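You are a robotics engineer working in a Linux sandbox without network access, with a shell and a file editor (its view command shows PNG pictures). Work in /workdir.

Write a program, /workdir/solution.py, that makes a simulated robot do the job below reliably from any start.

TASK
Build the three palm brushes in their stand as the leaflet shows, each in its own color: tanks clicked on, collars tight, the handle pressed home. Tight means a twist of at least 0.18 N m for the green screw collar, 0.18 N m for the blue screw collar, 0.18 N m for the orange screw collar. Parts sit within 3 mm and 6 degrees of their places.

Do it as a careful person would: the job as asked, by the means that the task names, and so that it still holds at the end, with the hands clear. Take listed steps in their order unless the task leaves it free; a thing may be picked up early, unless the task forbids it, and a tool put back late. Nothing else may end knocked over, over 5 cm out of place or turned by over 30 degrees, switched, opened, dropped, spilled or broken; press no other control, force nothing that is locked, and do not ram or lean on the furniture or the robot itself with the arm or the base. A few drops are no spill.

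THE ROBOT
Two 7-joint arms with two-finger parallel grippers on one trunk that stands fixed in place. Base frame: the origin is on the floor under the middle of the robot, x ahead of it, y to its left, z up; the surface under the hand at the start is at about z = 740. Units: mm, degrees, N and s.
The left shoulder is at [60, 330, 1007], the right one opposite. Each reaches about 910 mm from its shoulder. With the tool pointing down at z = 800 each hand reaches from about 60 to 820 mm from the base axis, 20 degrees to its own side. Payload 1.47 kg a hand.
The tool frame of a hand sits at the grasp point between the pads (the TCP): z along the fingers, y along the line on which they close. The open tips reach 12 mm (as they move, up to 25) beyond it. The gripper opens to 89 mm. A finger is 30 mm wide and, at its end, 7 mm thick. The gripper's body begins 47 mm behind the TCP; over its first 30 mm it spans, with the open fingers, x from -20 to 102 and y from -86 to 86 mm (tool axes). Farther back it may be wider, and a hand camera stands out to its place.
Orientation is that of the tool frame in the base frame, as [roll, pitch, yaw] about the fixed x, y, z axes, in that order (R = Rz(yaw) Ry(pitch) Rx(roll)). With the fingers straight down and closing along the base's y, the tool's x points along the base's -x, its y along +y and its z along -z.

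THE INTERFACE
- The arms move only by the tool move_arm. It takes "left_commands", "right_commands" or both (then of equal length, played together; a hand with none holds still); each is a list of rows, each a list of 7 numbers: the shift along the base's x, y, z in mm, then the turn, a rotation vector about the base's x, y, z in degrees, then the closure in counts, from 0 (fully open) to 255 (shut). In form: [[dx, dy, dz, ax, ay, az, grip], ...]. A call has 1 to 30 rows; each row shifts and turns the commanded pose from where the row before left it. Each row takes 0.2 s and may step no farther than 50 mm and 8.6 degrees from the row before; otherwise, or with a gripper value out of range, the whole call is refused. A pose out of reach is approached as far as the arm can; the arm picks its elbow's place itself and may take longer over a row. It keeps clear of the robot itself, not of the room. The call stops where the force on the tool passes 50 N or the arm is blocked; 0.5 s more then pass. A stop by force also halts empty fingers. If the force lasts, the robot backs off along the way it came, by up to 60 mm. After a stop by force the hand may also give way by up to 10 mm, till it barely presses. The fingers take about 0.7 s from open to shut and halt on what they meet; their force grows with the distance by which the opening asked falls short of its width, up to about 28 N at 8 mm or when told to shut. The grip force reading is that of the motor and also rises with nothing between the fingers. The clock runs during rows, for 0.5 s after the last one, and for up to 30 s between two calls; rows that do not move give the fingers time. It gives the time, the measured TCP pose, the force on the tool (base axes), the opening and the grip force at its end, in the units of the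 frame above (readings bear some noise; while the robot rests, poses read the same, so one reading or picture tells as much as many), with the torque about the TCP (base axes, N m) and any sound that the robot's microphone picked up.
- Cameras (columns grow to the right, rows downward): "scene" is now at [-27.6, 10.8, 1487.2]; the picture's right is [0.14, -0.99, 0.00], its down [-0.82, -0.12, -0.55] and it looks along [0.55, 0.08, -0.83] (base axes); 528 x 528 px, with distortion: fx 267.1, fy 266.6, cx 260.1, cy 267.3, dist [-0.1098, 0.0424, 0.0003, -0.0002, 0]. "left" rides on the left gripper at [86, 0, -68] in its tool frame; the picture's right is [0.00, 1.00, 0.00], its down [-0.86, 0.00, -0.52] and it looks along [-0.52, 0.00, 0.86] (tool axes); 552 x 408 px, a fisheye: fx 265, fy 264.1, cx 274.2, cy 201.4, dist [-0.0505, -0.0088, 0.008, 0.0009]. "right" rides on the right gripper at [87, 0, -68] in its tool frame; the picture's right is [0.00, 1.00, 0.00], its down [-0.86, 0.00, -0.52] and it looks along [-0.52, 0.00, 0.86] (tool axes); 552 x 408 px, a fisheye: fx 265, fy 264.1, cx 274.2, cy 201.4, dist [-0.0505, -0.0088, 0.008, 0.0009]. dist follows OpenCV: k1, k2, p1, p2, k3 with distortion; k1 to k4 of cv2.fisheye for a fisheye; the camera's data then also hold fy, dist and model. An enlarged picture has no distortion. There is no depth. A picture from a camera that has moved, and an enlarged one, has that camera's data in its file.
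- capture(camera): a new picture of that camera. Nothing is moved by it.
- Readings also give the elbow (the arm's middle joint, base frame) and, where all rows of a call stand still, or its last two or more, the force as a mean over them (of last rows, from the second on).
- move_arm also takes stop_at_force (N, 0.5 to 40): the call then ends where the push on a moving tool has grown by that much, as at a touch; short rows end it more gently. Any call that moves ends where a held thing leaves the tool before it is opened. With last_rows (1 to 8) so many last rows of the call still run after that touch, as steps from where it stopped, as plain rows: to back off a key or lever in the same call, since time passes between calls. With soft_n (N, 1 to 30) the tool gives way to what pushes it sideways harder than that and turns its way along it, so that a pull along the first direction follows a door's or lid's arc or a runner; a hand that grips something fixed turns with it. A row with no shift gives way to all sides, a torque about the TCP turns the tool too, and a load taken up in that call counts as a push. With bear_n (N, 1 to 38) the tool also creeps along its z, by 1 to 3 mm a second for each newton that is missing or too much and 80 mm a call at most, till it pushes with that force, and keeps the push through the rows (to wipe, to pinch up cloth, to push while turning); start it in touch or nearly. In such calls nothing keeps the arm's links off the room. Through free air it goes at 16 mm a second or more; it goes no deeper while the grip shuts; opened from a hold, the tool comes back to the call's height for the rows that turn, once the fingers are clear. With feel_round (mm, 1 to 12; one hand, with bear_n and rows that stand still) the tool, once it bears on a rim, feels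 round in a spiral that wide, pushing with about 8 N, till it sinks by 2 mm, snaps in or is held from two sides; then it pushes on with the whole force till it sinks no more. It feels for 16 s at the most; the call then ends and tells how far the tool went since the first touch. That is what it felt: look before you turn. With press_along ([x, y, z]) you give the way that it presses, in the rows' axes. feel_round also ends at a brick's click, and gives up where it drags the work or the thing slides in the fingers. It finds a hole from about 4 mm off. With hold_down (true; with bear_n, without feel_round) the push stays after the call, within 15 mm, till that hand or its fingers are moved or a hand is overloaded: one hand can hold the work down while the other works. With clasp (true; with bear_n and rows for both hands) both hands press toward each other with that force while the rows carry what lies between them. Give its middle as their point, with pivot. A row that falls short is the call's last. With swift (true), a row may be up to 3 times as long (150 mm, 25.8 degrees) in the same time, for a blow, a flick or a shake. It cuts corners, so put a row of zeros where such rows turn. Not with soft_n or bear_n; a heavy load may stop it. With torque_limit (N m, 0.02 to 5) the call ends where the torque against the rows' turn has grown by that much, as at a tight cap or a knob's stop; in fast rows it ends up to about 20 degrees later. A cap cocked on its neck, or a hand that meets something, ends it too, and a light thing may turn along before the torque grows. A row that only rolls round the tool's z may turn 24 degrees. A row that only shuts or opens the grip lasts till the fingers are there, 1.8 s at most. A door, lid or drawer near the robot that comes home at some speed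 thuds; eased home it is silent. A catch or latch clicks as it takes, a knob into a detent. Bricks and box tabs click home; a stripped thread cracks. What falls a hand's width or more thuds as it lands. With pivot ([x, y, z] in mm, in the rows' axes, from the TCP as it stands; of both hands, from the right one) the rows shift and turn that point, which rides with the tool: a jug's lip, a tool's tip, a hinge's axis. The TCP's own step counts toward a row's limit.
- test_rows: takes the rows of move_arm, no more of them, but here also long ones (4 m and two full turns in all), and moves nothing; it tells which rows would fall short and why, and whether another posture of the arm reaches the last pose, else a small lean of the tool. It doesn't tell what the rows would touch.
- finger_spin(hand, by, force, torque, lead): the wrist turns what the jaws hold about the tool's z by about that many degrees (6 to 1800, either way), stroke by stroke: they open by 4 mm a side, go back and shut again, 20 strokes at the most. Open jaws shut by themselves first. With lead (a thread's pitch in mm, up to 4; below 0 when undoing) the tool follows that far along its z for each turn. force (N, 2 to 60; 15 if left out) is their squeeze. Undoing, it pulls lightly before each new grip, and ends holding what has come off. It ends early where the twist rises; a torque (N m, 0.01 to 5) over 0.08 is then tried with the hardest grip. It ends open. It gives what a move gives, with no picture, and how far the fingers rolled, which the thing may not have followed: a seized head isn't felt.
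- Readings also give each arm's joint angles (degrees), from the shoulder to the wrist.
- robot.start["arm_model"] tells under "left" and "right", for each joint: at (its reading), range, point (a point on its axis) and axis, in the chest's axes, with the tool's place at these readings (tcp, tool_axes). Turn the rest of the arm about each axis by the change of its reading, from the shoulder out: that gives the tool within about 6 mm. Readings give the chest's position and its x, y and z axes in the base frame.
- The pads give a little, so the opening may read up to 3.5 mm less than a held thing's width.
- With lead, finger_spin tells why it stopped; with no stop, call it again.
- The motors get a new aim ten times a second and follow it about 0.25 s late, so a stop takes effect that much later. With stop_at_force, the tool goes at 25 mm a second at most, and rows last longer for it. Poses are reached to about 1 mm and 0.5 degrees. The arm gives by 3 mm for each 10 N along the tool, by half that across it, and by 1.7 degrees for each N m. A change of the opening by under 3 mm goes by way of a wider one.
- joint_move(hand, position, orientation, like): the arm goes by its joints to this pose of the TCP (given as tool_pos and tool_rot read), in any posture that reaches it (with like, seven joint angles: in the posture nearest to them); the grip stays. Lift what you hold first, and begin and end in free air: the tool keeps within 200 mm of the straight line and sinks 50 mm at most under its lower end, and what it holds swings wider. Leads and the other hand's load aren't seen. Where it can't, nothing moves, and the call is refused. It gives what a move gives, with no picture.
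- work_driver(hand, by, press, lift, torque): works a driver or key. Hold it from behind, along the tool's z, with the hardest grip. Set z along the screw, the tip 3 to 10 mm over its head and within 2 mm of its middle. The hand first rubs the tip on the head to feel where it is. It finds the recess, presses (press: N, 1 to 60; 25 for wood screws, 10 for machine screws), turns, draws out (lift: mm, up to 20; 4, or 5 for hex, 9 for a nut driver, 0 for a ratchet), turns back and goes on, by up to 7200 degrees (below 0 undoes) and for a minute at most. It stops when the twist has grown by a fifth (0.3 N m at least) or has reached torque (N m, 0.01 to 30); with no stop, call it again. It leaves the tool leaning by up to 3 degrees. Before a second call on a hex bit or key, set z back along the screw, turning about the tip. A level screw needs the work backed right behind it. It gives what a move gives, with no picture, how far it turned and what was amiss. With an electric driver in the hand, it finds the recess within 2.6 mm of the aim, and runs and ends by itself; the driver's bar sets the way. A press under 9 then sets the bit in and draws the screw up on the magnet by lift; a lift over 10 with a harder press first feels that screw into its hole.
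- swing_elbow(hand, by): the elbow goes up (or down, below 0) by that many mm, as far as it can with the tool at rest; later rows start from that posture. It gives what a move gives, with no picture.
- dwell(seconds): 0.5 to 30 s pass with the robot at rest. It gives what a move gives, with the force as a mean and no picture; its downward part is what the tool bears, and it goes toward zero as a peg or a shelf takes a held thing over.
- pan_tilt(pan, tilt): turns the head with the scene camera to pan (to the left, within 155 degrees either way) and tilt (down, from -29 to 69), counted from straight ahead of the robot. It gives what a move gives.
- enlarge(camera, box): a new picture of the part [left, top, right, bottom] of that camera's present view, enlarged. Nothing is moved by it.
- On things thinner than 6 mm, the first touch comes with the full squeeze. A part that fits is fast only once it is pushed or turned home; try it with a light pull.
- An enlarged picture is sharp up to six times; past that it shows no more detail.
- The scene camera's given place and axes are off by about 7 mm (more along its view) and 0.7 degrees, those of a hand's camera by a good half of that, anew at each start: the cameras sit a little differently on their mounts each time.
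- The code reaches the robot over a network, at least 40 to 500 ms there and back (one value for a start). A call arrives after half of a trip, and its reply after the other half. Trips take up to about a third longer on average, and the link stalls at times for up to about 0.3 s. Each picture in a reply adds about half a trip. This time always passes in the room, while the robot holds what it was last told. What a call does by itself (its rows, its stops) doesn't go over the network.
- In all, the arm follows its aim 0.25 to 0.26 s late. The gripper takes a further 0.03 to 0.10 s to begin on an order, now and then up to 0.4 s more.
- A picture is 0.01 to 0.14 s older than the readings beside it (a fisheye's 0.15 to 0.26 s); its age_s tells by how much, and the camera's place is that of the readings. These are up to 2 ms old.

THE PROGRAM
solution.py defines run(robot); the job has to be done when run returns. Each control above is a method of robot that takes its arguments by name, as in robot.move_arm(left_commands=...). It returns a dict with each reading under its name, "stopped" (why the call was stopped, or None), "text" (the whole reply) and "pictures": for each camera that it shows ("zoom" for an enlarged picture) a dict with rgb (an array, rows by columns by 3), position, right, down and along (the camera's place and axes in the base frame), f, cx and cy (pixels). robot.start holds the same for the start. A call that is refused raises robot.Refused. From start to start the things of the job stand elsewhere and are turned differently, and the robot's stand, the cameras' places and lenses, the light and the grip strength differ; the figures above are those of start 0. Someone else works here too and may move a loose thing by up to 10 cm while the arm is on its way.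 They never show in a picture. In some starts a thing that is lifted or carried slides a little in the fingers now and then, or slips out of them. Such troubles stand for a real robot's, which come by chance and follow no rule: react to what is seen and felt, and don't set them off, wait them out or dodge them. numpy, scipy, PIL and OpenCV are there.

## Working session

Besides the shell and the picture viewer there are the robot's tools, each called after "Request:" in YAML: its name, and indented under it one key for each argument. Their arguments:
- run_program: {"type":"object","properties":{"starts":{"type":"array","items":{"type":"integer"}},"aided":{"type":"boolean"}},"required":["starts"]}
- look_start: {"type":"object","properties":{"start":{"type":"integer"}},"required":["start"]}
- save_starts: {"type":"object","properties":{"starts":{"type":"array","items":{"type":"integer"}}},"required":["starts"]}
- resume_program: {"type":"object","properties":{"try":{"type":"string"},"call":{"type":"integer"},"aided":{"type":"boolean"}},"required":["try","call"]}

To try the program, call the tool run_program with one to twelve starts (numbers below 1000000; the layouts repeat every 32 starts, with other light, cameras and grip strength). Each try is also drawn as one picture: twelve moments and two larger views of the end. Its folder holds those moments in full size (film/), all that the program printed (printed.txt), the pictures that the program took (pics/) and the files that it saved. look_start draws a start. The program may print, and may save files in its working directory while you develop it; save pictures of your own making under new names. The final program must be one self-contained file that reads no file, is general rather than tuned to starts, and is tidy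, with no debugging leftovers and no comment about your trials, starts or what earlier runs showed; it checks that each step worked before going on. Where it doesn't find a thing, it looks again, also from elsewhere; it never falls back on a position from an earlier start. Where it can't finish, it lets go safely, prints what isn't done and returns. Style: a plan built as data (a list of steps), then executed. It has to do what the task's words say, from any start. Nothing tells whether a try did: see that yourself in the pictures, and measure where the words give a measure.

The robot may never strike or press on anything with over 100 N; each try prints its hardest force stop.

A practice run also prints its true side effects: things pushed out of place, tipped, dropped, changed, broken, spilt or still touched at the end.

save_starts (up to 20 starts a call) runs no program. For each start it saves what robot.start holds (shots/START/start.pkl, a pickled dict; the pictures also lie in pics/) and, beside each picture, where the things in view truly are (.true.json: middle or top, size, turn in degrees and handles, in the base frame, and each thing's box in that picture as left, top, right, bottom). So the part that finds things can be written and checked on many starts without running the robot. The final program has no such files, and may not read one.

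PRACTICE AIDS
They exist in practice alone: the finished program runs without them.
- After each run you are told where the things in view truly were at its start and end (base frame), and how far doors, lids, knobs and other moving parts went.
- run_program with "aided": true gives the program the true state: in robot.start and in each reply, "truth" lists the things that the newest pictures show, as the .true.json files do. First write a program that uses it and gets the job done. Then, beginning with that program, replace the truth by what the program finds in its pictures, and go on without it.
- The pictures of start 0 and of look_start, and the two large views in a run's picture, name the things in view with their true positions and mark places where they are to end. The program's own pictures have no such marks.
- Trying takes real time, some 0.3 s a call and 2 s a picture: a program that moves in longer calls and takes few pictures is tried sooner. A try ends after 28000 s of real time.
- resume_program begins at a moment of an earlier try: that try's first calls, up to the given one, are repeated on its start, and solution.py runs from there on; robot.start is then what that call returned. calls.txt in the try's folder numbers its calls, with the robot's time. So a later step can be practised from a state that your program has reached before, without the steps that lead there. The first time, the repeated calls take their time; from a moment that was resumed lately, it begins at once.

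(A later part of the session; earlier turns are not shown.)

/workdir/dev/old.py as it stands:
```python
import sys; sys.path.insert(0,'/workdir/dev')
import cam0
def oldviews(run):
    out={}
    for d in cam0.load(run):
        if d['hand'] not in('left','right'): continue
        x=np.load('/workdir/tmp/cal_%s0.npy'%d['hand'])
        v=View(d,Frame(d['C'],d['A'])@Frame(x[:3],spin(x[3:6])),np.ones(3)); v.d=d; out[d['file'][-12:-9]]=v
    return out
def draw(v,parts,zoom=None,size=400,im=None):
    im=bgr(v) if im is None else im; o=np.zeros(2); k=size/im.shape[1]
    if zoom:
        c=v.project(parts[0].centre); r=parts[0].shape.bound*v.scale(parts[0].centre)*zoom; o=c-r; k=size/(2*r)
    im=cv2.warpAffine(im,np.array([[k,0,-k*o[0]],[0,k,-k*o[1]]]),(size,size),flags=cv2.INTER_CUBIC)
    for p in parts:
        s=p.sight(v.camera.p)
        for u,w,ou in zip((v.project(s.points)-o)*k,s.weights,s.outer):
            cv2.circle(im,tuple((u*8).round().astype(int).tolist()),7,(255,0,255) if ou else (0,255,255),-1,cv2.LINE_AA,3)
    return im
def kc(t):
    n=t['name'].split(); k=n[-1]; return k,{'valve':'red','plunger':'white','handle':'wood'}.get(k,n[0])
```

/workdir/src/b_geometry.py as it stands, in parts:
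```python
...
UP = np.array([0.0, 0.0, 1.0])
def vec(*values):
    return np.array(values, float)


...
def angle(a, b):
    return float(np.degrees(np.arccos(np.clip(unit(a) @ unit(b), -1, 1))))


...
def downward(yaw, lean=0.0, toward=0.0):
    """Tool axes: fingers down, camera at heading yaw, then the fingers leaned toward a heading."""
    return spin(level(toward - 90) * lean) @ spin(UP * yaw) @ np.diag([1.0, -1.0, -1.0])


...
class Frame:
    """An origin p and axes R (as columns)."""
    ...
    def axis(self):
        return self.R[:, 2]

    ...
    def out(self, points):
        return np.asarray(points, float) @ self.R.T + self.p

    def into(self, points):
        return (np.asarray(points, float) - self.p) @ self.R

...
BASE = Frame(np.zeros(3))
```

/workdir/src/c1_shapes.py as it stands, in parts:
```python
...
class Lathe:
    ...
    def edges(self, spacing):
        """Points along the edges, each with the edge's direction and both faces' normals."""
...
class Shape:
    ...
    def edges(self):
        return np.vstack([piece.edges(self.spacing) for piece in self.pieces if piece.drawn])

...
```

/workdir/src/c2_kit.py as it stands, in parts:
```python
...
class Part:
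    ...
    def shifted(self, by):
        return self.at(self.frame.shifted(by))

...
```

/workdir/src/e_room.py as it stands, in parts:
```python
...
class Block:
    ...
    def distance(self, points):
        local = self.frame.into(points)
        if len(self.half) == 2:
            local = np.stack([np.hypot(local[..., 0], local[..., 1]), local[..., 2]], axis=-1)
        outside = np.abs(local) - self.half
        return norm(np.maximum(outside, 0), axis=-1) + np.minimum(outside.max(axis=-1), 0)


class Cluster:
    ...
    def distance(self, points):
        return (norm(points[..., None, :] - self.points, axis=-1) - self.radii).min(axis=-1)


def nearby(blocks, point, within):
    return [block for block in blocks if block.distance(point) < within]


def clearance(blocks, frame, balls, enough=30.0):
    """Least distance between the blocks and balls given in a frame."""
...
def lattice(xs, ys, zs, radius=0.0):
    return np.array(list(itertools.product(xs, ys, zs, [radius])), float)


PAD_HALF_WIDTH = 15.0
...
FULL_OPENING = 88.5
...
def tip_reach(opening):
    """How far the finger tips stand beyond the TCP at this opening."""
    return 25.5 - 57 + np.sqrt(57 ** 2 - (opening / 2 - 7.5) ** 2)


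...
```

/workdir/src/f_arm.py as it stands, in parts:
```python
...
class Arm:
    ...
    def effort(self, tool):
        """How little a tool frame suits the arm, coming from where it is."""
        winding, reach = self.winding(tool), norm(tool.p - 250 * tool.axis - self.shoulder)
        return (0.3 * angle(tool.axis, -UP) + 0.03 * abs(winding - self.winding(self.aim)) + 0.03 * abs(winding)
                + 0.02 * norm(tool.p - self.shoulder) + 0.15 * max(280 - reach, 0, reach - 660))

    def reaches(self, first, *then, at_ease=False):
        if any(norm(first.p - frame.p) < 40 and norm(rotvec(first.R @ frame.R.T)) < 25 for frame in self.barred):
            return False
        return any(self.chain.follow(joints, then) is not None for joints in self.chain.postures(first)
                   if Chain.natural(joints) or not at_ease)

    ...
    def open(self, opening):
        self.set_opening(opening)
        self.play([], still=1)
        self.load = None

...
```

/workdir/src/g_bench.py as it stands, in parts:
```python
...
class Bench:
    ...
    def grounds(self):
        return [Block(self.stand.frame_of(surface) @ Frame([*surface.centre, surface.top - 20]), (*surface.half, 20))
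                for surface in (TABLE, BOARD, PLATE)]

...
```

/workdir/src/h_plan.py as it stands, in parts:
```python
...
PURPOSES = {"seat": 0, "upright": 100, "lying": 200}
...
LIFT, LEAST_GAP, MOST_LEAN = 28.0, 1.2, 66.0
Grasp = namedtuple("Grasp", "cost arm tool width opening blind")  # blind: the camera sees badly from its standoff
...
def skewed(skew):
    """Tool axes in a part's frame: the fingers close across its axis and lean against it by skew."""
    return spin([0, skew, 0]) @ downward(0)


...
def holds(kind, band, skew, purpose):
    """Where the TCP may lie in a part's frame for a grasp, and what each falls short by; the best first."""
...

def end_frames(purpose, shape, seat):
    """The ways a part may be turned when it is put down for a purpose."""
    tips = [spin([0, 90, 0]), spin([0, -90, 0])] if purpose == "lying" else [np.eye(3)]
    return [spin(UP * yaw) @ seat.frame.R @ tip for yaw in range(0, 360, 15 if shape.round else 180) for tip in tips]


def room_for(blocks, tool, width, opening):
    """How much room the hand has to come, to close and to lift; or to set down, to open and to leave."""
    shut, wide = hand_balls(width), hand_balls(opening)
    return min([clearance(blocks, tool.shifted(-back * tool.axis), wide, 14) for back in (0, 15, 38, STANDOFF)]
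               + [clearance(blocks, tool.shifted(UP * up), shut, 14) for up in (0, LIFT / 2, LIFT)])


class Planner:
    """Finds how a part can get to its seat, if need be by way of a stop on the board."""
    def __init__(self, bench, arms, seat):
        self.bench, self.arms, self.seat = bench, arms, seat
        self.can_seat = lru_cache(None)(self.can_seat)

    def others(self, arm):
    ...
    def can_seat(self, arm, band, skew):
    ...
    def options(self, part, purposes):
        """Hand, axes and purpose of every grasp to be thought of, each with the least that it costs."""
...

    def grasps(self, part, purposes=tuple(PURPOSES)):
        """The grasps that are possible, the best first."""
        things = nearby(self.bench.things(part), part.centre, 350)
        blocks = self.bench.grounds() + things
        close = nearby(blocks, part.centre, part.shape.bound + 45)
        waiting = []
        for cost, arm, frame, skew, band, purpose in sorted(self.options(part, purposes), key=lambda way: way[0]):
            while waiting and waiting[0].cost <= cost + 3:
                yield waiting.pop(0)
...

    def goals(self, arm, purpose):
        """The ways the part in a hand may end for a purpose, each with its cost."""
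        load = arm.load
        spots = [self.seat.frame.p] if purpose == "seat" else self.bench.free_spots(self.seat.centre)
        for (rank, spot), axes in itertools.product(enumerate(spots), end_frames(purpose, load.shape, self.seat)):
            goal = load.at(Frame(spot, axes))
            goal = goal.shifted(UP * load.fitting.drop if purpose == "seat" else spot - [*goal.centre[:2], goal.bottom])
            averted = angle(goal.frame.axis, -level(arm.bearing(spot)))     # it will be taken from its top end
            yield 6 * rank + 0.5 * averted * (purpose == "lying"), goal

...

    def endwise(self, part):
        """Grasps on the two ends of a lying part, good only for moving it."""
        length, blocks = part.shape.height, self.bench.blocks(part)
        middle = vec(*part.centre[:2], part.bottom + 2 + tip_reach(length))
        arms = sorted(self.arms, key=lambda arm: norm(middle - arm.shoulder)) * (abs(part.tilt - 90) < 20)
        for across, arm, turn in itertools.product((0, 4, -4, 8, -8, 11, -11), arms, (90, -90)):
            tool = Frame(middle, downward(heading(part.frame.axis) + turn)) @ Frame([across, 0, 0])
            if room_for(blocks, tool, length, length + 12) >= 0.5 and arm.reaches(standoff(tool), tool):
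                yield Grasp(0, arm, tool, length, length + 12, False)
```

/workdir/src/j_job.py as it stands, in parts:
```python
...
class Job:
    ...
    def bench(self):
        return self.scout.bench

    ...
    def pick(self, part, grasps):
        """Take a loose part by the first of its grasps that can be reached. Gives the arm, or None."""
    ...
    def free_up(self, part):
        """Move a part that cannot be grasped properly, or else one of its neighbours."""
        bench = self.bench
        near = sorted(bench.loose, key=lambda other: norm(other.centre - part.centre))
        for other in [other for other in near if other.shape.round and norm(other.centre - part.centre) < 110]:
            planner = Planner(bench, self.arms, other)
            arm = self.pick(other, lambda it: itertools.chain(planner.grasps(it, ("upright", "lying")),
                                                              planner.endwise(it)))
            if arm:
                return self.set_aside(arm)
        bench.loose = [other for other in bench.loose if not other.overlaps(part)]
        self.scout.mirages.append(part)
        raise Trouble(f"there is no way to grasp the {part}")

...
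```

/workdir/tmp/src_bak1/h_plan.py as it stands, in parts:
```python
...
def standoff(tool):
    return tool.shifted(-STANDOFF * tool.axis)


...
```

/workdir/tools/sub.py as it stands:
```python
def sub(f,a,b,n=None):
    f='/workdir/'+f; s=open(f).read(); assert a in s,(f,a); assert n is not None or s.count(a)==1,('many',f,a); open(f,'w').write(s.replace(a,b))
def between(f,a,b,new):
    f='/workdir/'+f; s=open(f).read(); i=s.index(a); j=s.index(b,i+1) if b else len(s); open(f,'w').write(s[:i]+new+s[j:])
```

```bash
cd /workdir && cat tools/calls.py; python3 tools/calls.py 022_start11 166 171 valve | cut -c1-330; python3 tools/calls.py 022_start11 507 510 | cut -c1-330;  python3 tools/calls.py 022_start10 109 114 "blue brush"| cut -c1-330; grep -n "green head" runs/022_start10/out.txt | cut -c1-200
```

```text
import sys,pickle,numpy as np
run,a,b=sys.argv[1],int(sys.argv[2]),int(sys.argv[3]); names=sys.argv[4:]
h=open(f'/workdir/runs/{run}/calls.pkl','rb')
while True:
    try: c=pickle.load(h)
    except EOFError: break
    if a<=c['n']<=b:
        k=dict(c['args']); r=c['r']; s='left' if 'left_commands' in k or k.get('hand')=='left' else 'right'
        if c['name']=='test_rows': continue
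        if c['name']=='enlarge': print(c['n'],'look',k['camera']); continue
        rows=np.array(k.pop(s+'_commands',[[0]*7])); f=lambda v:' '.join(f'{x:g}' for x in v)
        T=[(f(t['centre']),t['tilt'],t['yaw']) for t in r.get('truth') or [] if any(n in t['name'] for n in names)]
        print(c['n'],r['clock'],s[0],len(rows),'d',f(rows[:,:6].sum(0).round(1)+0),'g',int(rows[-1,6]),*[f'{x[:4]}={y}' for x,y in k.items() if x not in('position','orientation','like')],'| p',f(r[s+'_tool_pos']),'F',f(r[s+'_contact_force']),'T',r[s+'_ft_torque'][2],'w',r[s+'_gripper_width'],(r['stopped'] or '')[:150],*[l for l in r['text'].split('\n') if l.startswith('heard')],*T)
166 258.8 l 2 d 0.2 -0.5 0.1 0 0 0 g 156 | p 593.6 23.2 770.3 F -0.4 -0.1 0.9 T 0.01 w 34.1  ('321 377 763', 0, -170.0) ('589 24 747', 90, 89.0) ('283 -15 763', 0, -68.0)
167 260.2 l 1 d 0 0 0 0 0 0 g 255 | p 594.1 23.3 770.1 F 0.1 0.8 0.3 T -0.04 w 13.5  ('321 377 763', 0, -170.0) ('589 23 747', 90, 89.0) ('283 -15 763', 0, -68.0)
168 261.5 l 3 d 0 0 28 0 0 0 g 255 | p 594.2 22.2 798 F 0.6 -0.5 0.5 T -0.01 w 13.5  ('321 377 763', 0, -170.0) ('589 22 775', 90, 89.0) ('283 -15 763', 0, -68.0)
170 264.3 l 19 d -145.2 194.2 12.8 -1.4 1.1 165.6 g 255 swif=True | p 590.5 25.9 871.5 F 0.9 -0.7 1.5 T 0.0 w 0.1 stopped in row 5 (left hand): the held thing left the tool; the commanded pose is now the measured one heard: thud ('321 377 763', 0, -170.0) ('589 17 751', 179, -14.0) ('283 -15 763', 0, -68.0)
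171 265.6 l 3 d 0 0 0 0 0 0 g 255 | p 589.5 25.6 870 F 0.4 1.1 -0.8 T -0.02 w 0.1  ('321 377 763', 0, -170.0) ('589 17 751', 180, -14.0) ('283 -15 763', 0, -68.0)
507 look right
508 746.2 r 1 d -0.2 0 -0.2 0 0 -0.1 g 62 | p 342.1 184.1 836.3 F 0 -1 -0.3 T 0.01 w 66.8 
509 750.0 r 14 d 35.6 5.4 -54.1 0 0 0 g 62 stop=5 | p 376.7 191.4 785.6 F 0.6 -0.1 0.8 T 0.01 w 67.1 stopped in row 14 (right hand): the force on the tool changed by as much as was asked; the commanded pose now lies on the row's line, as far along as 
510 751.6 r 4 d -35.7 -4.8 54.1 0 0 0 g 62 | p 341.2 186.9 838.6 F 0.2 -0.4 -0.2 T 0.03 w 67.0 
109 150.7 l 2 d 0.3 -0.8 0 0 0 0 g 43 | p 346.6 238 788.7 F -0.6 0.2 0 T 0.02 w 73.9  ('347 238 770', 0, -82.0)
110 152.4 l 1 d 0 0 0 0 0 0 g 255 | p 346.7 238 788.7 F 0.2 -0.3 -0.4 T 0.01 w 53.6  ('347 238 770', 0, -82.0)
111 153.6 l 3 d 0 0 28 0 0 0 g 255 | p 346.2 237.7 816.8 F 0.5 0.2 -0.2 T -0.05 w 52.6  ('349 240 771', 2, -75.0)
113 154.8 l 14 d 110.6 -292 19.9 0.1 -0.1 -45 g 255 swif=True | p 347.9 237.6 853 F 0.3 0.4 0.3 T 0.03 w 0.1 stopped in row 3 (left hand): the held thing left the tool; the commanded pose is now the measured one ('349 240 770', 0, -75.0)
114 155.9 l 3 d 0 0 0 0 0 0 g 255 | p 346.9 237.7 853 F -0.5 0.3 -0.4 T 0.03 w 0.1  ('349 240 770', 0, -75.0)
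15:#85 115s/236  examine left green head 0.87 [369.2 -29.2 770.1] t0.0 (err 0.2 0.8 0.1 t0) moved 0.68 0.01
17:#93 128s/248  held green head 0.66 [458.4 32.5 819.7] t0.2 (err 0.4 0.5 0.7 t0) slid [-0.7 -0.1 -0.7] [-0.2 -0.1 -0. ]
19:#103 141s/260  seated True green head 0.84 [458.9 31.2 780.1] t0.1 (err -0.1 0.2 0.1 t0) off [ 0.5 -0.1  0.1] free 0.22 0.18
```

```bash
cd /workdir && python3 tools/calls.py 022_start10 194 224 "green brush" | cut -c1-260; cat dev/seatstat.py dev/heldstat.py
```

```text
194 look right
195 263.1 r 1 d 0 -0.3 0 0.1 -0.6 0 g 255 | p 457.9 29.6 865 F -0.2 -0.4 0 T 0.03 w 14.0  ('459 31 780', 0, 102.0)
196 265.1 r 7 d 0 0 -27.5 0 0 0 g 255 stop=4 | p 458.1 30 837.7 F 0.6 -0.6 -0.7 T 0.01 w 14.0  ('459 31 780', 0, 102.0)
197 266.1 r 2 d 0.9 1 -1.1 0 0 0 g 255 | p 458.9 30.6 836.5 F 1.2 -0.1 -1 T 0.02 w 14.0  ('459 31 780', 0, 102.0)
198 267.1 r 2 d 0.3 0.5 -0.1 0 0 0 g 255 | p 459.2 31.9 836.4 F 0.7 -0.7 0.4 T 0.01 w 14.0  ('459 31 780', 0, 102.0)
199 268.1 r 2 d 0 -0.6 0 0 0 0 g 255 | p 459.1 30.6 836.4 F -0.1 0.1 0.2 T -0.01 w 14.0  ('459 31 780', 0, 102.0)
200 269.1 r 2 d 0.1 0.5 0 0 0 0 g 255 | p 459.1 30.7 836.4 F -0.6 -0.1 0.5 T 0.01 w 14.0  ('459 31 780', 0, 102.0)
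201 271.1 r 6 d 0 0 -10.5 0 0 0 g 255 stop=8 | p 460 32 829.9 F 0 -0.4 0.8 T 0.02 w 14.0 stopped in row 6 (right hand): the force on the tool changed by as much as was asked; the commanded pose now lies on the row's line, as far along as t ('459 32 780', 0, 10
202 273.2 r 7 d -0.9 -0.8 34 0 -0.2 0 g 255 | p 459.3 31.2 864.2 F -0.1 1.1 0 T 0.01 w 14.0  ('459 32 780', 0, 101.0)
203 look right
205 275.3 r 4 d 0 0 -0.2 0.1 -0.3 0 g 255 swif=True | p 459.2 31.2 864.2 F -0.7 -0.3 -0.2 T -0.04 w 14.0  ('459 32 780', 0, 101.0)
206 look right
207 276.7 r 1 d 0.9 1.3 0 -0.9 0 0 g 255 | p 460.1 32.1 864.2 F -0.5 -0.7 0.9 T 0.04 w 14.0  ('459 32 780', 0, 101.0)
208 278.7 r 7 d 0 0 -26.3 0 0 0 g 255 stop=4 | p 459.5 32.4 837 F 0.3 0.1 -0.3 T 0.0 w 14.0  ('459 32 780', 0, 101.0)
209 279.7 r 2 d 0.4 0 0.4 0 0 0 g 255 | p 459.6 32.4 837.4 F -0.5 -0.1 -0.1 T 0.02 w 14.0  ('459 32 780', 0, 101.0)
210 281.4 r 6 d 0 0 -10.5 0 0 0 g 255 stop=8 | p 460.2 32.3 830.2 F -2.3 -1.6 5.4 T 0.02 w 14.0  ('459 32 780', 0, 101.0)
211 283.4 r 7 d -0.4 0 36.4 0 0 0 g 255 | p 459.8 32.6 863.6 F -0.6 0.2 -1 T 0.03 w 14.0  ('459 32 780', 0, 101.0)
212 look right
214 285.6 r 4 d -0.5 0 1.5 -0.1 0 0 g 255 swif=True | p 459 32.7 865.7 F 0 -0.5 0.2 T 0.03 w 14.0  ('459 32 780', 0, 101.0)
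215 look right
216 286.9 r 1 d 0.1 -0.1 0 0.1 0 0 g 255 | p 459 32.7 865.6 F -0.1 0.4 0.5 T -0.03 w 14.0  ('459 32 780', 0, 101.0)
217 288.9 r 7 d 0 0 -27.5 0 0 0 g 255 stop=4 | p 459.3 32 838 F -0.5 0.2 0.4 T -0.02 w 14.0  ('459 32 780', 0, 101.0)
218 289.9 r 2 d 0.2 0.5 -0.2 0 0 0 g 255 | p 459.4 33.2 838 F 0.1 0.2 0.7 T -0.03 w 14.0  ('459 32 780', 0, 101.0)
219 290.9 r 2 d 0.2 -0.4 -0.2 0 0 0 g 255 | p 460.2 32.9 836.9 F 0.4 0.5 -0.2 T 0.01 w 14.0  ('459 32 780', 0, 101.0)
220 291.9 r 2 d -0.5 -0.2 0.7 0 0 0 g 255 | p 459.2 32 838 F 0.4 0.8 -0.6 T 0.01 w 14.0  ('459 32 780', 0, 101.0)
221 293.0 r 2 d 0.3 0.5 -0.2 0 0 0 g 255 | p 459.2 32 838 F 0 0.6 0.6 T 0.0 w 14.0  ('459 32 780', 0, 101.0)
222 294.8 r 6 d 0 0 -10.5 0 0 0 g 255 stop=8 | p 459.9 33.1 830.1 F -2.5 -1.5 5.4 T 0.02 w 14.0  ('459 32 780', 0, 101.0)
223 296.8 r 7 d -0.3 -0.4 37.9 0 0 0 g 255 | p 459 32.2 865.2 F -0.2 -0.1 0.2 T 0.02 w 14.0  ('459 32 780', 0, 101.0)
224 look right
exec(open('/workdir/dev/lib.py').read())
from collections import defaultdict
S=defaultdict(list)
def tr(v,p):
    T=[t for t in v.d['truth'] or [] if kc(t)==(p.kind,p.color)]
    t=min(T,key=lambda t:norm(p.centre-t['centre']),default=None)
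    return t if t and norm(p.centre-t['centre'])<15 else None
for run in sys.argv[1:]:
    for v in views('/workdir/runs/'+run,'seated','held'):
        seat=rich(v.d['part'])
        if v.d['tag']=='seated':
            seat=seat.shifted(UP*(seat.fitting.seat-seat.bottom)) if seat.kind=='collar' and seat.bottom>840 else seat
            p=track(v,seat.showing_from(seat.fitting.shows),4,pointing(UP,1.5),bottom_at(seat.bottom))
            q=scored(v,fit(v,p,pointing(UP,6),bottom_at(seat.bottom,5),reaches=(2,1.2,.7,.5)))
            t=tr(v,seat)
            row=[p.score*10,q.score*10,q.centre[2]-seat.centre[2],q.tilt]
            S['seated',seat.kind].append(row)
            if seat.kind=='collar' or p.score<.6: print(run,v.d['n'],seat,np.array(row),t and (t['centre'],t['tilt']))
        else:
            tool=rich(v.d['tool']); p=in_fingers(v,tool,seat); t=tr(v,p)
            if t:
                e=(p.centre-t['centre'])@tool.R; S['held',p.kind].append([p.score*10,*e,*(p.centre-t['centre'])])
                if norm(e)>1.5: print(run,v.d['n'],p,e,p.score)
for k in sorted(S):
    a=np.array(S[k]); print(k,len(a),'mean',a.mean(0),'min',a.min(0),'max',a.max(0))
exec(open('/workdir/dev/lib.py').read())
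from collections import defaultdict
def tr(v,p):
    T=[t for t in v.d['truth'] or [] if kc(t)==(p.kind,p.color)]
    t=min(T,key=lambda t:norm(p.centre-t['centre']),default=None)
    return t if t and norm(p.centre-t['centre'])<15 else None
D=float(sys.argv[1])
S=defaultdict(list)
for run in sys.argv[2:]:
    for v in views('/workdir/runs/'+run,'held'):
        seat=rich(v.d['part']); k=int(D*v.scale(seat.centre))
        v.hidden=cv2.dilate(v.hidden,np.ones((1,2*k+1)))
        tool=rich(v.d['tool']); p=in_fingers(v,tool,seat); t=tr(v,p)
        if t and (run,v.d['n'])!=('020_start0',345):
            e=(p.centre-t['centre'])@tool.R; S[p.kind].append([p.score*10,*e,*((seat.centre-t['centre'])@tool.R)])
            if norm(e)>1.5: print(run,v.d['n'],p,e,round(p.score,2))
for k in sorted(S):
    a=np.array(S[k]); print(k,len(a),'mean',a.mean(0),'sd',a.std(0),'min score',a[:,0].min().round(1))
```

```bash
cd /workdir && cat dev/mock.py dev/lib.py tools/sub.py; for r in runs/022_*; do echo $r $(grep -c joint_move $r/calls.txt); done
```

```text
exec(open('/workdir/dev/lib.py').read())
import traceback
VERB='-v' in sys.argv
def layout(rng,stand):
    parts=[Part('handle','wood',stand@Frame(HANDLE_HOME,spin([rng.uniform(-6,6),0,0])),1)]
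    posts=[Block(stand@Frame([x,y,top-15]),(r,15)) for x,y,r,top in RINGS+HOLDERS]+parts[0].blocks()
    for kind in STACK:
        for c in COLORS:
            while True:
                u=rng.random(); tilt=0
                if kind in('valve','plunger','tank') and u<.3: tilt={'valve':90,'plunger':81,'tank':90}[kind]
                elif kind=='tank' and u<.5: tilt=180
                elif '-hard' in sys.argv and u>.85: tilt=180
                p=stand.out([rng.uniform(-175,150),rng.uniform(-395,470),0])
                g=grounds_near(stand,p,SHAPES[kind].bound)
                if len(g)>1 or g[0]==PLATE_Z: continue
                q=Part(kind,OWN_COLORS.get(kind,c),Frame.along(p,spin(level(rng.uniform(0,360))*tilt)@UP),1)
                q=q.shifted(vec(*p[:2],g[0])-vec(*q.centre[:2],q.bottom))
                if kind not in('valve','plunger') and tilt==0 and rng.random()<.3:
                    R=SHAPES[kind].pieces[0].profile[:,0].max(); t=rng.uniform(np.degrees(np.arcsin(6.2/R)),np.degrees(np.arcsin(11.5/R))-8*(kind=='tank'))
                    e=rng.choice([0,0,0,180,180,180,90,-90]); n=level(e); at=vec(*BOARD.centre,0)+n*[*BOARD.half,0]+level(e+90)*[*BOARD.half,0]*rng.uniform(-.9,.9)
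                    fr=Frame(stand.out(at)+n*(12/np.tan(np.radians(t))-R)+UP*TABLE_Z); q=q.at(fr.turned(level(e+90)*t,fr.p+n*R))
                elif tilt in(90,81) and rng.random()<.6:
                    e=rng.choice([0,180]); n=level(e); q=q.shifted(vec(0,0,TABLE_Z-q.bottom)); q=q.shifted(n*(rng.uniform(0,20)+155-((q.corners-stand.out([-38,0,0]))@n).min()))
                if clearance(posts+[b for o in parts for b in o.blocks()],BASE,q.balls())>12: parts.append(q); break
    return parts
class Fake:
    class Refused(Exception): pass
    def __init__(s,seed):
        s.start=pickle.load(open(f'/workdir/shots/{seed%16}/start.pkl','rb')); rng=np.random.default_rng(seed)
        s.stand=Stand(Frame([rng.choice([458,508,558,608]),rng.uniform(-50,100),0])); s.parts=layout(rng,s.stand)
        s.leaflet=s.stand@Frame([215,rng.uniform(-150,150),TABLE_Z],spin(UP*rng.uniform(-8,8))@spin([0,27,0]))
        s.r={k:v for k,v in s.start.items() if k!='pictures'}; l=Link(s); s.a={n:Arm(l,n) for n in('left','right')}; s.held={}; s.jm=0
        for a in s.a.values(): a.q=a.joints; a.w=88.5
    def reply(s,stopped=None):
        for n,a in s.a.items():
            s.r.update({n+'_tool_pos':a.aim.p,n+'_tool_rot':Rotation.from_matrix(a.aim.R).as_euler('xyz',degrees=True),n+'_joint angles':a.q,n+'_gripper_width':a.w,n+'_ft_torque':[0,0,.5*(len(s.held)==2)],n+'_contact_force':[0,0,0]})
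        return dict(s.r,stopped=stopped,text='heard: snap'*any(h[0].fitting.snaps for h in s.held.values()))
    def hit(s,n,a):
        mine=s.held.get(n,(None,))[0]
        for p in s.parts:
            if p is not mine and norm(p.centre-a.aim.p)<200:
                c=clearance(p.blocks(),a.aim,hand_balls(a.w))
                if c<-1: print('   HIT',n,p,round(c,1))
        if a.aim.p[2]<950 and min(b.aim.p[2] for b in s.a.values() if b is not a)<950:
            o=[b for b in s.a.values() if b is not a][0]; c=clearance([Cluster(o.aim,hand_balls(o.w))],a.aim,hand_balls(a.w))
            if c<2: print('   HANDS',round(c,1))
    def move_arm(s,**k):
        for n,a in s.a.items():
            for row in k.get(n+'_commands',[]):
                f=3 if k.get('swift') else 1; roll=norm(np.cross(row[3:6],a.aim.axis))<.05 and norm(row[:3])<.01
                if norm(row[:3])>50*f or norm(row[3:6])>max(8.6*f,24*roll): raise s.Refused(str(row))
                a.aim=Frame(a.aim.p+row[:3],spin(row[3:6])@a.aim.R); q=a.chain.solve(a.q,a.aim,30)
                s.r['clock']+=max(.2,norm(row[:3])/25*('stop_at_force' in k))
                if q is None or q[3]<15 or np.abs(q).max()>175: print('   UNREACH',n,q)
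                else: a.q=q
                w=float(np.clip((252-row[6])/2.83,0,88.5))
                if n in s.held and w>a.w+1:
                    p,rel=s.held.pop(n)
                    if p.tilt<1 and abs(p.bottom-p.fitting.seat-p.fitting.drop+p.fitting.push)<1: p.__dict__=p.shifted(UP*(p.fitting.seat-p.bottom)).__dict__; p.fixed=1
                    if getattr(p,'fixed',0) and p.kind=='collar' and rel is None: p.__dict__=p.shifted(UP*(max(830,p.bottom-2.6)-p.bottom)).__dict__; p.fixed=1
                if n not in s.held and w<a.w-1:
                    c=[(b.width,id(p),p) for p in s.parts for b in p.fitting.bands for h in np.linspace(b.low+.5,b.high-.5,9) for x,y,z in [a.aim.into(p.frame.out([0,0,h]))] if abs(x)<15 and abs(y)<6 and -38<z-tip_reach(b.width)<0 and w<b.width<a.w]
                    c=[(p.shape.height,0,p) for p in s.parts if abs(p.frame.axis@a.aim.R[:,1])>.9 and norm(a.aim.into(p.centre)-[0,0,18])<16] or c
                    if c: a.w,_,p=max(c); s.held[n]=p,None if getattr(p,'fixed',0) else a.aim.inverse()@p.frame
                if n not in s.held: a.w=w
                elif s.held[n][1]: p,rel=s.held[n]; p.__dict__=p.at(a.aim@rel).__dict__
                s.hit(n,a)
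        s.r['clock']+=.8
        return s.reply()
    def test_rows(s,**k): return dict(text='every row is in reach',stopped=None)
    def joint_move(s,hand,position,orientation,like):
        a=s.a[hand]; a.aim=Frame(position,Rotation.from_euler('xyz',orientation,degrees=True).as_matrix()); a.q=vec(*like); s.jm+=1; s.r['clock']+=4
        if hand in s.held: print('   joint move with load')
        return s.reply()
def _fs(s): s.park(*s.arms); r=s.link.robot; s.bench=Bench(r.stand,COLORS,r.leaflet); s.bench.loose=[r.parts[0]]
def _sv(s): s.park(*s.arms); s.bench.loose=[p.at(p.frame) for p in s.link.robot.parts if not getattr(p,'fixed',0)]
def _cal(s,side):
    arm=[a for a in s.arms if a.side==side][0]
    for yaw,lean,d,y in CALIBRATION_VIEWS:
        if not s.hover(arm,s.bench.stand.out([0,y*arm.outward,PLATE_Z]),d,[yaw*arm.outward],lean): print('   no cal view',yaw)
Scout.find_stand=_fs; Scout.survey=_sv; Scout.calibrate=_cal; Scout.calibrate_head=lambda s:None
Scout.inspect=Scout.follow_stand=lambda *a:None; Scout.examine=lambda s,arm,p:p; Scout.seated=lambda s,v,seat,*a:seat; Arm.look=lambda *a,**k:1
in_fingers=lambda v,t,p:p
_g=Job.grip
def grip(s,part,g):
    if VERB or part.tilt>10: print(f"  {s.link.readings['clock']:.0f} {part} tilt {part.tilt:.0f} {g.arm.side} lean {angle(g.tool.axis,-UP):.0f} skew {angle(g.tool.axis,-part.frame.axis):.0f} cost {g.cost:.0f} cpu {time.process_time()-T0:.0f}") if VERB else 0
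    s.link.robot.picks=getattr(s.link.robot,'picks',0)+1
    return _g(s,part,g)
Job.grip=grip
for seed in [int(a) for a in sys.argv[1:] if a.isdigit()]:
    r=Fake(seed); T0=time.process_time()
    try: run(r)
    except Trouble as e: print('  TROUBLE',e)
    print(seed,r.stand.p,'clock',round(r.r['clock']),'picks',r.picks,'jm',r.jm,'cpu',round(time.process_time()-T0))
import glob,pickle,sys,time
for _f in sorted(glob.glob('/workdir/src/*.py')): exec(compile(open(_f).read(),_f,'exec'))
np.set_printoptions(precision=1,suppress=True,linewidth=200)
def pk(f):
    out=[]
    with open(f,'rb') as h:
        while True:
            try: out.append(pickle.load(h))
            except EOFError: return out
def views(run,*tags):
    out=[]
    for d in pk(run+'/views.pkl'):
        if tags and not any(d['tag'].startswith(t) for t in tags): continue
        v=View(dict(f=d['f'],cx=d['c'][0],cy=d['c'][1],rgb=cv2.imdecode(d['png'],1)),Frame(d['p'],d['R']),d['gains']); v.hidden=cv2.imdecode(d['hidden'],0); v.d=d; v.run=run; out.append(v)
    return out
def bgr(v): return np.ascontiguousarray(np.clip(v.raw*(v.gains/v.gains.min()),0,255).astype(np.uint8)[...,::-1])
def label(im,s,y=12):
    cv2.putText(im,s,(3,y),0,.42,(0,0,0),3); cv2.putText(im,s,(3,y),0,.42,(0,255,255),1); return im
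def sheet(ims,cols,f='/workdir/tmp/m.png'):
    ims=list(ims); ims+=[np.zeros_like(ims[0])]*(-len(ims)%cols)
    cv2.imwrite(f,np.vstack([np.hstack(ims[i:i+cols]) for i in range(0,len(ims),cols)]))
exec(open('/workdir/dev/old.py').read())
def picview(f,gains=np.ones(3)):
    import json
    d=json.load(open(f[:-4]+'.json')); d['rgb']=cv2.imread(f)[...,::-1]; return View(d,Eye.given(d),gains)
def rich(o):
    if isinstance(o,tuple) and o and isinstance(o[0],str) and o[0]=='F': return Frame(*o[1:])
    if isinstance(o,tuple) and o and isinstance(o[0],str) and o[0]=='P': return Part(o[1],o[2],rich(o[3]),*o[4:])
    if isinstance(o,list): return [rich(x) for x in o]
    if isinstance(o,dict): return {k:rich(x) for k,x in o.items()}
    return o
def bench_of(v):
    b=Bench(None,None,None); vars(b).update(rich(v.d['bench'])); b.stand=Stand(b.stand); return b
class Replay:
    class Refused(Exception): pass
    def test_rows(s,**k): return dict(text='')
def job_at(run,n):
    run='/workdir/runs/'+run; r=Replay(); r.start=pickle.load(open(run+'/first.pkl','rb')); job=Job(r)
    st=rich([s for k,s in pk(run+'/states.pkl') if k<=n][-1]); job.scout.bench=Bench(None,None,None); vars(job.bench).update(st['bench']); job.bench.stand=Stand(job.bench.stand)
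    job.link.readings=[c['r'] for c in pk(run+'/calls.pkl') if c['n']<=n and 'left_tool_pos' in c['r']][-1]
    for a in job.arms: a.aim=a.tool
    for e,x in zip([a.eye for a in job.arms]+[job.scout.head],st['eyes']): e.correction,e.offset,e.gains=x
    return job
def sub(f,a,b,n=None):
    f='/workdir/'+f; s=open(f).read(); assert a in s,(f,a); assert n is not None or s.count(a)==1,('many',f,a); open(f,'w').write(s.replace(a,b))
def between(f,a,b,new):
    f='/workdir/'+f; s=open(f).read(); i=s.index(a); j=s.index(b,i+1) if b else len(s); open(f,'w').write(s[:i]+new+s[j:])
runs/022_start0 9
runs/022_start10 13
runs/022_start11 11
runs/022_start13 8
runs/022_start3 11
runs/022_start5 9
```

```bash
cd /workdir && cat src/d3_fit.py src/d4_survey.py
```

```text
# ------------------------------------------------------------------ fitting parts to pictures


def drawn(view, sight):
    """The pixels of the edge points, and the direction across each edge."""
    pixels = view.project(sight.points)
    along = unit(view.project(sight.points + sight.tangents * 0.1) - pixels)
    across = along[:, ::-1] * [1, -1]
    outward = view.project(sight.points + sight.outward * 0.1) - pixels
    return pixels, across * np.where(np.sum(across * outward, axis=1, keepdims=True) < 0, -1, 1)


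def nearest_edges(view, part, reach):
    """For the part's edge points, the lines in the picture on which they should lie."""
    sight = part.sight(view.camera.p)
    pixels, across = drawn(view, sight)
    span = max(reach * view.scale(part.centre), 2.0)
    steps = np.arange(-np.ceil(span) - 2, np.ceil(span) + 3)
    probes = pixels[:, None] + across[:, None] * steps[:, None]
    tone, paint = sample(view.tone, probes), sample(view.paint(part.paint), probes)
    strength = norm(tone[:, 2:] - tone[:, :-2], axis=2) / 2
    before, here, after = strength[:, :-2], strength[:, 1:-1], strength[:, 2:]
    leaving = (paint[:, :-4] - paint[:, 4:]) * sight.rimmed[:, None]
    merit = (np.sqrt(here) * (here >= before) * (here > after) * np.exp(leaving)
             * np.exp(-(steps[2:-2] / span) ** 2 * 1.5))
    best = np.arange(len(pixels)), merit.argmax(axis=1)
    before, here, after = before[best], here[best], after[best]
    offset = steps[2:-2][best[1]] + (after - before) / np.maximum(4 * here - 2 * before - 2 * after, 1e-6)
    weights = sight.weights * here ** 2 / (here ** 2 + view.grain ** 2) * view.shows(pixels)
    good = (merit[best] > 0) & (weights > 0)
    return sight.points[good], across[good], (np.sum(pixels * across, axis=1) + offset)[good], weights[good]


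def fit(view, part, *rules, reaches=(3, 2, 1.2, 0.7, 0.5)):
    """Move a part till its edges lie on those of the picture. Rules give further misses to keep small."""
    for reach in reaches:
        points, across, lines, weights = nearest_edges(view, part, reach)
        if len(points) < 8:
            break
        start, local, scale = part, part.frame.into(points), view.scale(part.centre)
        blur = max(0.5 / scale, 0.12)

        def moved(x):
            return start.at(start.frame.turned(x[3:], start.centre).shifted(x[:3]))

        def misses(x):
            there = moved(x)
            gaps = (np.sum(view.project(there.frame.out(local)) * across, axis=1) - lines) / scale
            return np.concatenate([gaps, x / 10] + [np.ravel(rule(there)) for rule in rules])

        here, slope, x = misses(np.zeros(6)), slopes(misses, np.zeros(6)), np.zeros(6)
        trust = np.ones(len(here))
        for softness in (1, 0.5, 0.3):
            gaps = (here + slope @ x)[:len(points)]
            trust[:len(points)] = 30 * weights / blur ** 2 / (1 + (gaps / max(softness * reach, blur)) ** 2) ** 2
            x = -np.linalg.solve(slope.T * trust @ slope, slope.T * trust @ here)
        part = moved(x)
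    return part


def scores(view, part, span=0):
    """From 0 to 1, how well the part matches when shifted by up to span steps of two pixels each way."""
    sight = part.sight(view.camera.p)
    pixels, across = drawn(view, sight)
    facing = np.arctan2(across[:, 1], across[:, 0])

    def share(maps, spots, unseen, weights=1.0, layers=0):
        weights = np.ones(len(spots), np.float32) * np.float32(weights)
        weights /= np.maximum(weights.sum(axis=-1, keepdims=True), 1e-9)
        shown = weights @ patches(view.shown_map, 0, spots, span)
        missing = 0.3 * (1 - shown)
        return (weights @ patches(maps, layers, spots, span) + missing * unseen) / (shown + missing)

    layers = np.round(facing / np.pi * DIRECTIONS).astype(int) % DIRECTIONS + DIRECTIONS * sight.outer
    sectors = np.cos(facing - np.arange(4)[:, None] * np.pi / 4) ** 4
    edges = share(view.edge_maps, pixels, 0.2, sectors * sight.weights, layers)
    paint = view.paint_map(part.paint)
    body = share(paint, view.project(sight.body), 0.7)
    score = (edges.mean(axis=0) + edges.min(axis=0)) / 2 * (0.2 + 0.8 * np.minimum(body / 0.75, 1))
    if part.shows_from is None and part.paint not in TABLE_PAINTS:  # its paint must end where it ends
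        rim = pixels + across * max(2.5, 1.5 * view.scale(part.centre))
        bare = len(sight.bare) / (len(sight.bare) + len(sight.body))
        score *= 1 - 0.6 * share(paint, rim[sight.rimmed], 0, sight.weights[sight.rimmed])
        score *= 1 - bare * share(paint, view.project(sight.bare), 0)
    return score


def pointing(axis, within):
    return lambda part: np.degrees(part.frame.axis - axis) / within


def bottom_at(z, within=0.1):
    return lambda part: (part.bottom - z) / within


def scored(view, part):
    part.score = float(scores(view, part)[0])
    return part


def slid(view, part, pixel, bottom):
    """The part with its middle on a pixel's ray and its lowest point at a height."""
    above = part.centre[2] - part.bottom
    return part.shifted(view.hit(pixel, bottom + above) - part.centre)


def best_shift(view, part, within):
    """The part moved on its level, by up to within mm, to where it matches best."""
    span = min(int(within * view.scale(part.centre) / 2) + 1, MARGIN // 4)
    found = scores(view, part, span)
    shift = 2 * (vec(*divmod(found.argmax(), 2 * span + 1))[::-1] - span)
    part = slid(view, part, view.project(part.centre) + shift, part.bottom)
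    part.score = found.max()
    return part


def coarse(view, shape, point):
    return view.reduced(max(32 / shape.bound, 0.9) / view.scale(point))


ATTITUDES = [Frame.along(np.zeros(3), spin(level(360 * i / count) * tilt) @ UP)
             for tilt, count in ((0, 1), (180, 1), (22, 8), (42, 12), (66, 12), (90, 24), (114, 12),
                                 (138, 10), (158, 6))
             for i in range(count)]


def search(view, kind, color, pixel, stand, raised=0.0):
    """The pose in which a part at about this pixel matches best. It may be raised to a given height."""
    point = view.hit(pixel, max(BOARD_Z, raised) + SHAPES[kind].height / 2)
    small = coarse(view, SHAPES[kind], point)
    tries = []
    for frame in ATTITUDES:
        part = Part(kind, color, frame, shows_from=0 if raised else None)
        ground = min(grounds_near(stand, point, 0 if part.lies_flat else part.shape.bound))
        tries.append(best_shift(small, slid(view, part, pixel, max(ground, raised)), 0.6 * part.shape.bound))
    best = sorted(tries, key=lambda part: -part.score)[:6]
    if best[0].score < 0.3:
        return best[0]
    return max((settle(view, small, part, stand) for part in {tries[0], *best} if part.score > 0.7 * best[0].score),
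               key=lambda part: part.score)


def can_rest(part, ground, stand, margin):
    """Whether the ground lies under the part's foot, and nothing higher is in the part's way."""
    heights = part.corners[:, 2]
    sunk = any(np.any((beyond(stand, part.corners, surface) < -margin) & (heights < surface.top - 4))
               for surface in (BOARD, PLATE))
    return not sunk and ground in grounds_near(stand, part.corners[heights < ground + 1.5].mean(axis=0), margin)


def settle(view, small, part, stand):
    """Fit a loose part, first freely and then resting on the ground that is under it."""
    level_rules = [pointing(part.frame.axis, 0.1)] if abs(part.frame.axis[2]) > 0.9999 else []
    rough = bottom_at(part.bottom, 8)
    part = fit(small, part, rough, *level_rules, reaches=(4, 3, 2, 1))
    part = fit(view, part, rough, *level_rules, reaches=(1.5, 0.7))
    scale, bottom = view.scale(part.centre), part.bottom
    doubt = 3 + 0.6 * view.f / scale ** 2 / part.shape.bound
    for ground in sorted((TABLE_Z, BOARD_Z, PLATE_Z), key=lambda z: abs(z - bottom)):
        there = slid(view, part, view.project(part.centre), ground)
        if abs(ground - bottom) < doubt and can_rest(there, ground, stand, 1.5 + 3 / scale):
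            part = fit(view, there, bottom_at(ground), *level_rules, reaches=(0.8, 0.5))
            propped = len(grounds_near(stand, part.centre, part.shape.bound)) > 1
            scored(view, part).score += 0.05 * len(level_rules) - 0.06 * (not part.lies_flat and not propped)
            return part
    scored(view, part).score -= 0.08
    return part


def track(view, part, within, *rules):
    """Fit a part that is known to lie about so, up to within mm off."""
    small = coarse(view, part.shape, part.centre)
    part = fit(small, best_shift(small, part, within), *rules, reaches=(3, 1.5))
    return scored(view, fit(view, part, *rules, reaches=(1.5, 0.8, 0.5)))


def in_fingers(view, tool, part):
    """Fit a held part, which may have slid or turned between the pads."""
    x, y, z = tool.R.T
    part, small = part.showing_from(0), coarse(view, part.shape, part.centre)

    def between(there):
        flat = 0 if there.shape.round else there.frame.R[:, 0] @ y
        return (there.centre - tool.p) @ y / 0.7, np.degrees(there.frame.axis @ y) / 0.7, np.degrees(flat) / 0.5

    def unmoved(way):
        return lambda there: ((there.centre - part.centre) @ unit(way) / 0.12,
                              *np.degrees(there.frame.axis - part.frame.axis) / 0.7)

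    def fitted(start, *rules):
        rough = fit(small, start, between, *rules)
        return scored(view, fit(view, rough, between, *rules, reaches=(1.2, 0.7, 0.5)))

    found = fitted(part, unmoved(view.camera.p - part.centre))
    if norm(found.centre - part.centre) > 1.2:      # then it has most likely slid straight down
        found = fitted(found, unmoved(np.cross(y, UP)))
    starts = [scored(small, part.at(part.frame.turned(y * turn, tool.p + 15 * z).shifted(x * across + z * along)))
              for turn in range(-20, 21, 10) for across in range(-9, 10, 3) for along in range(-6, 13, 3)]
    starts.sort(key=lambda start: -start.score)
    free = max(map(fitted, [found] + starts[:4]), key=lambda there: there.score)
    return (free if free.score > found.score + 0.06 else found).showing_from(None)
# ------------------------------------------------------------------ finding things

SEEN, LIKELY, SURE = 0.48, 0.58, 0.72   # grades for the score of a fit


def leaflet_in(view, stand):
    """The leaflet's frame: origin in the middle of its foot, y along the foot, z up its face."""
    width, height = LEAFLET_SIZE
    foot, side = np.linspace(-0.47, 0.47, 24) * width, np.linspace(0.04, 0.45, 8) * height
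    rim = vec(*[(0, y, 0) for y in foot], *[(0, s * width / 2, z) for s in (-1, 1) for z in side])
    inward = vec(*[(0, 0, 1) for _ in foot], *[(0, -s, 0) for s in (-1, 1) for _ in side])
    pale = view.rgb.min(axis=2)

    def frame(place):
        return stand @ Frame([*place[:2], TABLE_Z], spin(UP * place[2]) @ spin([0, LEAFLET_LEAN, 0]))

    def contrast(place, gap):
        inside, outside = (sample(pale, view.project(frame(place).out(rim + s * inward))) for s in (gap, -gap))
        return np.clip((inside - outside) / (inside + outside + 0.02), -0.25, 0.25).mean()

    best = vec(230, 0, 0)
    for step, counts in ((16, (7, 18, 6)), (6, (3, 3, 3)), (2.5, (2, 2, 2))):
        places = itertools.product(*(range(-count, count + 1) for count in counts))
        best = max((best + vec(*place) * step * [1, 1, 0.25] for place in places),
                   key=lambda place: contrast(place, step))
    return frame(best) if contrast(best, 4) > 0.1 else None


def clues(view, paint, stand):
    """From 0 to 1, where in the picture it is worth searching for a part with this paint."""
    rows, columns = view.hidden.shape
    points = view.hit(np.mgrid[:columns, :rows].T, BOARD_Z + 8)
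    off_table, off_board = (beyond(stand, points, surface) for surface in (TABLE, BOARD))
    found = view.paint(paint) * (off_table < 15) * (view.hidden == 0)
    if paint in TABLE_PAINTS:   # on the table only sharp edges tell
        sharp = cv2.erode(found, np.ones((7, 7))) * ramp(view.gradient[0] - view.grain - 0.03, 0.02)
        found = found * np.maximum(cv2.dilate(sharp * (off_table < -18), np.ones((9, 9))), off_board < -15)
    if paint == "white":        # only small bright patches tell
        size = int(26 * view.scale(points[rows // 2, columns // 2]))
        value = view.hsv[2]
        ground = cv2.morphologyEx(value, cv2.MORPH_OPEN, np.ones((size, size)))
        found = found * ramp(value / (ground + 0.01) - 1.2, 0.2)
    return found.astype(np.float32)


def parts_in(views, wanted, stand):
    """The wanted parts, given as pairs of kind and color, as far as the views show them."""
    models = [Part(kind, color, None) for kind, color in sorted(set(wanted))]
    paints = sorted({model.paint for model in models}, key=lambda paint: ("pale" in paint, paint))
    found = []
    for paint, view in itertools.product(paints, views):
        alike = [model for model in models if model.paint == paint]
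        scale = view.scale(view.hit(vec(*view.hidden.shape[::-1]) / 2, BOARD_Z))
        radius = int(0.6 * scale * min(model.shape.radius for model in alike)) + 1
        left = clues(view, paint, stand)
        for _ in range(8):
            for part in found:
                if part.score > SURE:
                    cover(left, view.project(part.corners), 0, 3)
            _, most, _, pixel = cv2.minMaxLoc(cv2.GaussianBlur(left, (0, 0), radius))
            if most < 0.25:
                break
            cv2.circle(left, pixel, 2 * radius, 0, -1)
            found += [search(view, model.kind, model.color, vec(*pixel), stand) for model in alike]
    return sort_out([part for part in found if part.score > SEEN], wanted)


def sort_out(sightings, wanted):
    """The best sightings: no more of a part than are wanted, and no two in one place."""
    wanted, parts = list(wanted), []
    for part in sorted(sightings, key=lambda part: -part.score):
        if (part.kind, part.color) in wanted and not any(part.overlaps(other) for other in parts):
            wanted.remove((part.kind, part.color))
            parts.append(part)
    return parts
```

```bash
cd /workdir && cp -r src tmp/src_bak2 && python3 - <<'EOF'
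exec(open('tools/sub.py').read())
between('src/h_plan.py','    def grasps(self, part, purposes','    def goals(','''    def surroundings(self, part):
        """What stands round a part, that with the ground, and what of it the finger tips may meet."""
        things = nearby(self.bench.things(part), part.centre, 350)
        blocks = self.bench.grounds() + things
        return things, blocks, nearby(blocks, part.centre, part.shape.bound + 45)

    def grasp(self, part, arm, axes, places, costs, width):
        """The best grasp with these tool axes at one of these places, or None."""
        things, blocks, close = self.surroundings(part)
        for opening in width + vec(20, 9):
            tips = np.vstack([lattice(np.linspace(-1, 1, 5) * PAD_HALF_WIDTH, vec(w, w + 14, -w, -w - 14) / 2,
                                      [tip_reach(w)]) for w in (width, opening)])[:, :3] @ axes.T
            gaps = np.min([block.distance(places[:, None] + tips).min(axis=1) for block in close]
                          + [np.full(len(places), 3.0)], axis=0)
            best = np.argmin(costs - gaps + 1000 * (gaps < LEAST_GAP))
            tool = Frame(places[best], axes)
            if (gaps[best] >= LEAST_GAP and room_for(blocks, tool, width, opening) >= LEAST_GAP - 0.1
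                    and arm.reaches(standoff(tool), tool, tool.shifted(UP * LIFT))):
                camera = standoff(tool).out(arm.mount.p)
                gaze = np.linspace([*camera, 0], [*part.centre, 12], 12)[:-2]
                blind = clearance(things, BASE, gaze) < 0 or angle(camera - part.centre, UP) > 62
                tight = 1.2 * (14 - room_for(things, tool, width, opening)) + 0.5 * (width + 20 - opening)
                awkward = not arm.reaches(standoff(tool), tool, at_ease=True)
                return Grasp(costs[best] + tight + 20 * blind + 40 * awkward, arm, tool, width, opening, blind)
        return None

    def grasps(self, part, purposes=tuple(PURPOSES)):
        """The grasps that are possible, the best first."""
        waiting = []
        for cost, arm, frame, skew, band, purpose in sorted(self.options(part, purposes), key=lambda way: way[0]):
            while waiting and waiting[0].cost <= cost + 3:
                yield waiting.pop(0)
            places, lacks = holds(part.kind, band, skew, purpose)
            if len(places) and (purpose != "seat" or self.can_seat(arm, band, skew)):
                grasp = self.grasp(part, arm, frame.R @ skewed(skew), frame.out(places), cost + lacks, band.width)
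                waiting = cheapest_first([*waiting, grasp])
        yield from waiting

    def any_grasps(self, part):
        """Grasps that are good enough to move a part: proper ones, then pinches on its outermost points."""
        yield from self.grasps(part, ("upright", "lying"))
        for lean in (0, 25, -25):
            ways = [(axes, *pinches(part, axes)) for axes in (downward(yaw, lean, yaw) for yaw in range(0, 360, 15))]
            yield from cheapest_first(
                self.grasp(part, arm, axes, places, lacks + arm.effort(Frame(part.centre, axes)), width)
                for axes, places, lacks, width in ways if len(places) for arm in self.arms)

''')
between('src/h_plan.py','\n    def endwise(',None,'')
sub('src/h_plan.py','''        self.can_seat = lru_cache(None)(self.can_seat)
''','''        self.can_seat, self.surroundings = lru_cache(None)(self.can_seat), lru_cache(None)(self.surroundings)
''')
sub('src/h_plan.py','''def end_frames(''','''def pinches(part, axes):
    """Where the TCP may lie to pinch a part with these tool axes, what each place falls short by, and the width."""
    skin = (part.frame.out(part.shape.edges[:, :3]) - part.centre) @ axes
    x, y, z = skin.T
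    width = np.ptp(y)
    tips = lattice(range(-20, 21, 2), [y.min() + width / 2], z.min() + np.arange(4, 30))[:, :3]
    on_pad = (np.abs(x - tips[:, :1]) < PAD_HALF_WIDTH - 3) & (z < tips[:, 2:] - 2)
    tips, on_pad = tips[on_pad.any(axis=1)], on_pad[on_pad.any(axis=1)]
    bulges = np.where(on_pad, np.array([[y], [-y]]), -np.inf)
    touch = bulges > bulges.max(axis=2, keepdims=True) - 0.4
    one, other = touch @ skin / touch.sum(axis=2, keepdims=True)
    short, slant = 1 - (one - other)[:, 1] / width, norm((one - other)[:, ::2], axis=1) / width
    across, _, depth = (tips - (one + other) / 2).T
    lack = 100 * short + 20 * slant + 0.3 * np.abs(across) + 0.3 * np.abs(depth - 16)
    good = (short < 0.08) & (slant < 0.45) & (width < FULL_OPENING - 20)
    return Frame(part.centre, axes).out(tips[good] - UP * tip_reach(width)), lack[good], width


def cheapest_first(grasps):
    return sorted(filter(None, grasps), key=lambda grasp: grasp.cost)


def end_frames(''')
sub('src/j_job.py','''            planner = Planner(bench, self.arms, other)
            arm = self.pick(other, lambda it: itertools.chain(planner.grasps(it, ("upright", "lying")),
                                                              planner.endwise(it)))
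''','''            arm = self.pick(other, Planner(bench, self.arms, other).any_grasps)
''')
sub('dev/mock.py','''c=[(p.shape.height,0,p) for p in s.parts if abs(p.frame.axis@a.aim.R[:,1])>.9 and norm(a.aim.into(p.centre)-[0,0,18])<16] or c''','''c=[(np.ptp(e[m,1]),0,p) for p in s.parts if p.shape.round and abs(p.frame.axis@a.aim.R[:,1])>.03 for e in [a.aim.into(p.frame.out(p.shape.edges[:,:3]))] for m in [(abs(e[:,0])<13)&(abs(e[:,1])<a.w/2)&(abs(e[:,2]-tip_reach(20)+19)<19)] if m.sum()>20] or c''')
EOF
(python3 dev/mock.py 5 8 7 > tmp/mk1.txt 2>&1 &) ; python3 dev/mock.py 10 11 > tmp/mk2.txt 2>&1; sleep 60; cat tmp/mk1.txt tmp/mk2.txt | cut -c1-200
```

```text
All three brushes are built and the handle is home.
10 [608.  -18.8   0. ] clock 905 picks 25 jm 14 cpu 52
All three brushes are built and the handle is home.
11 [458.   24.9   0. ] clock 848 picks 24 jm 10 cpu 44
```

```bash
cd /workdir && sleep 100; cat tmp/mk1.txt | cut -c1-200; ps aux | grep mock | head
```

```text
All three brushes are built and the handle is home.
5 [558.   71.2   0. ] clock 881 picks 25 jm 12 cpu 53
All three brushes are built and the handle is home.
8 [558.   98.1   0. ] clock 847 picks 24 jm 10 cpu 44
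put in the plunger of the green brush: there is no way to grasp the white plunger
All three brushes are built and the handle is home.
7 [608.   84.6   0. ] clock 894 picks 26 jm 11 cpu 60
agent     5303  0.0  0.0   4320  2584 ?        S    21:22   0:00 grep mock
```

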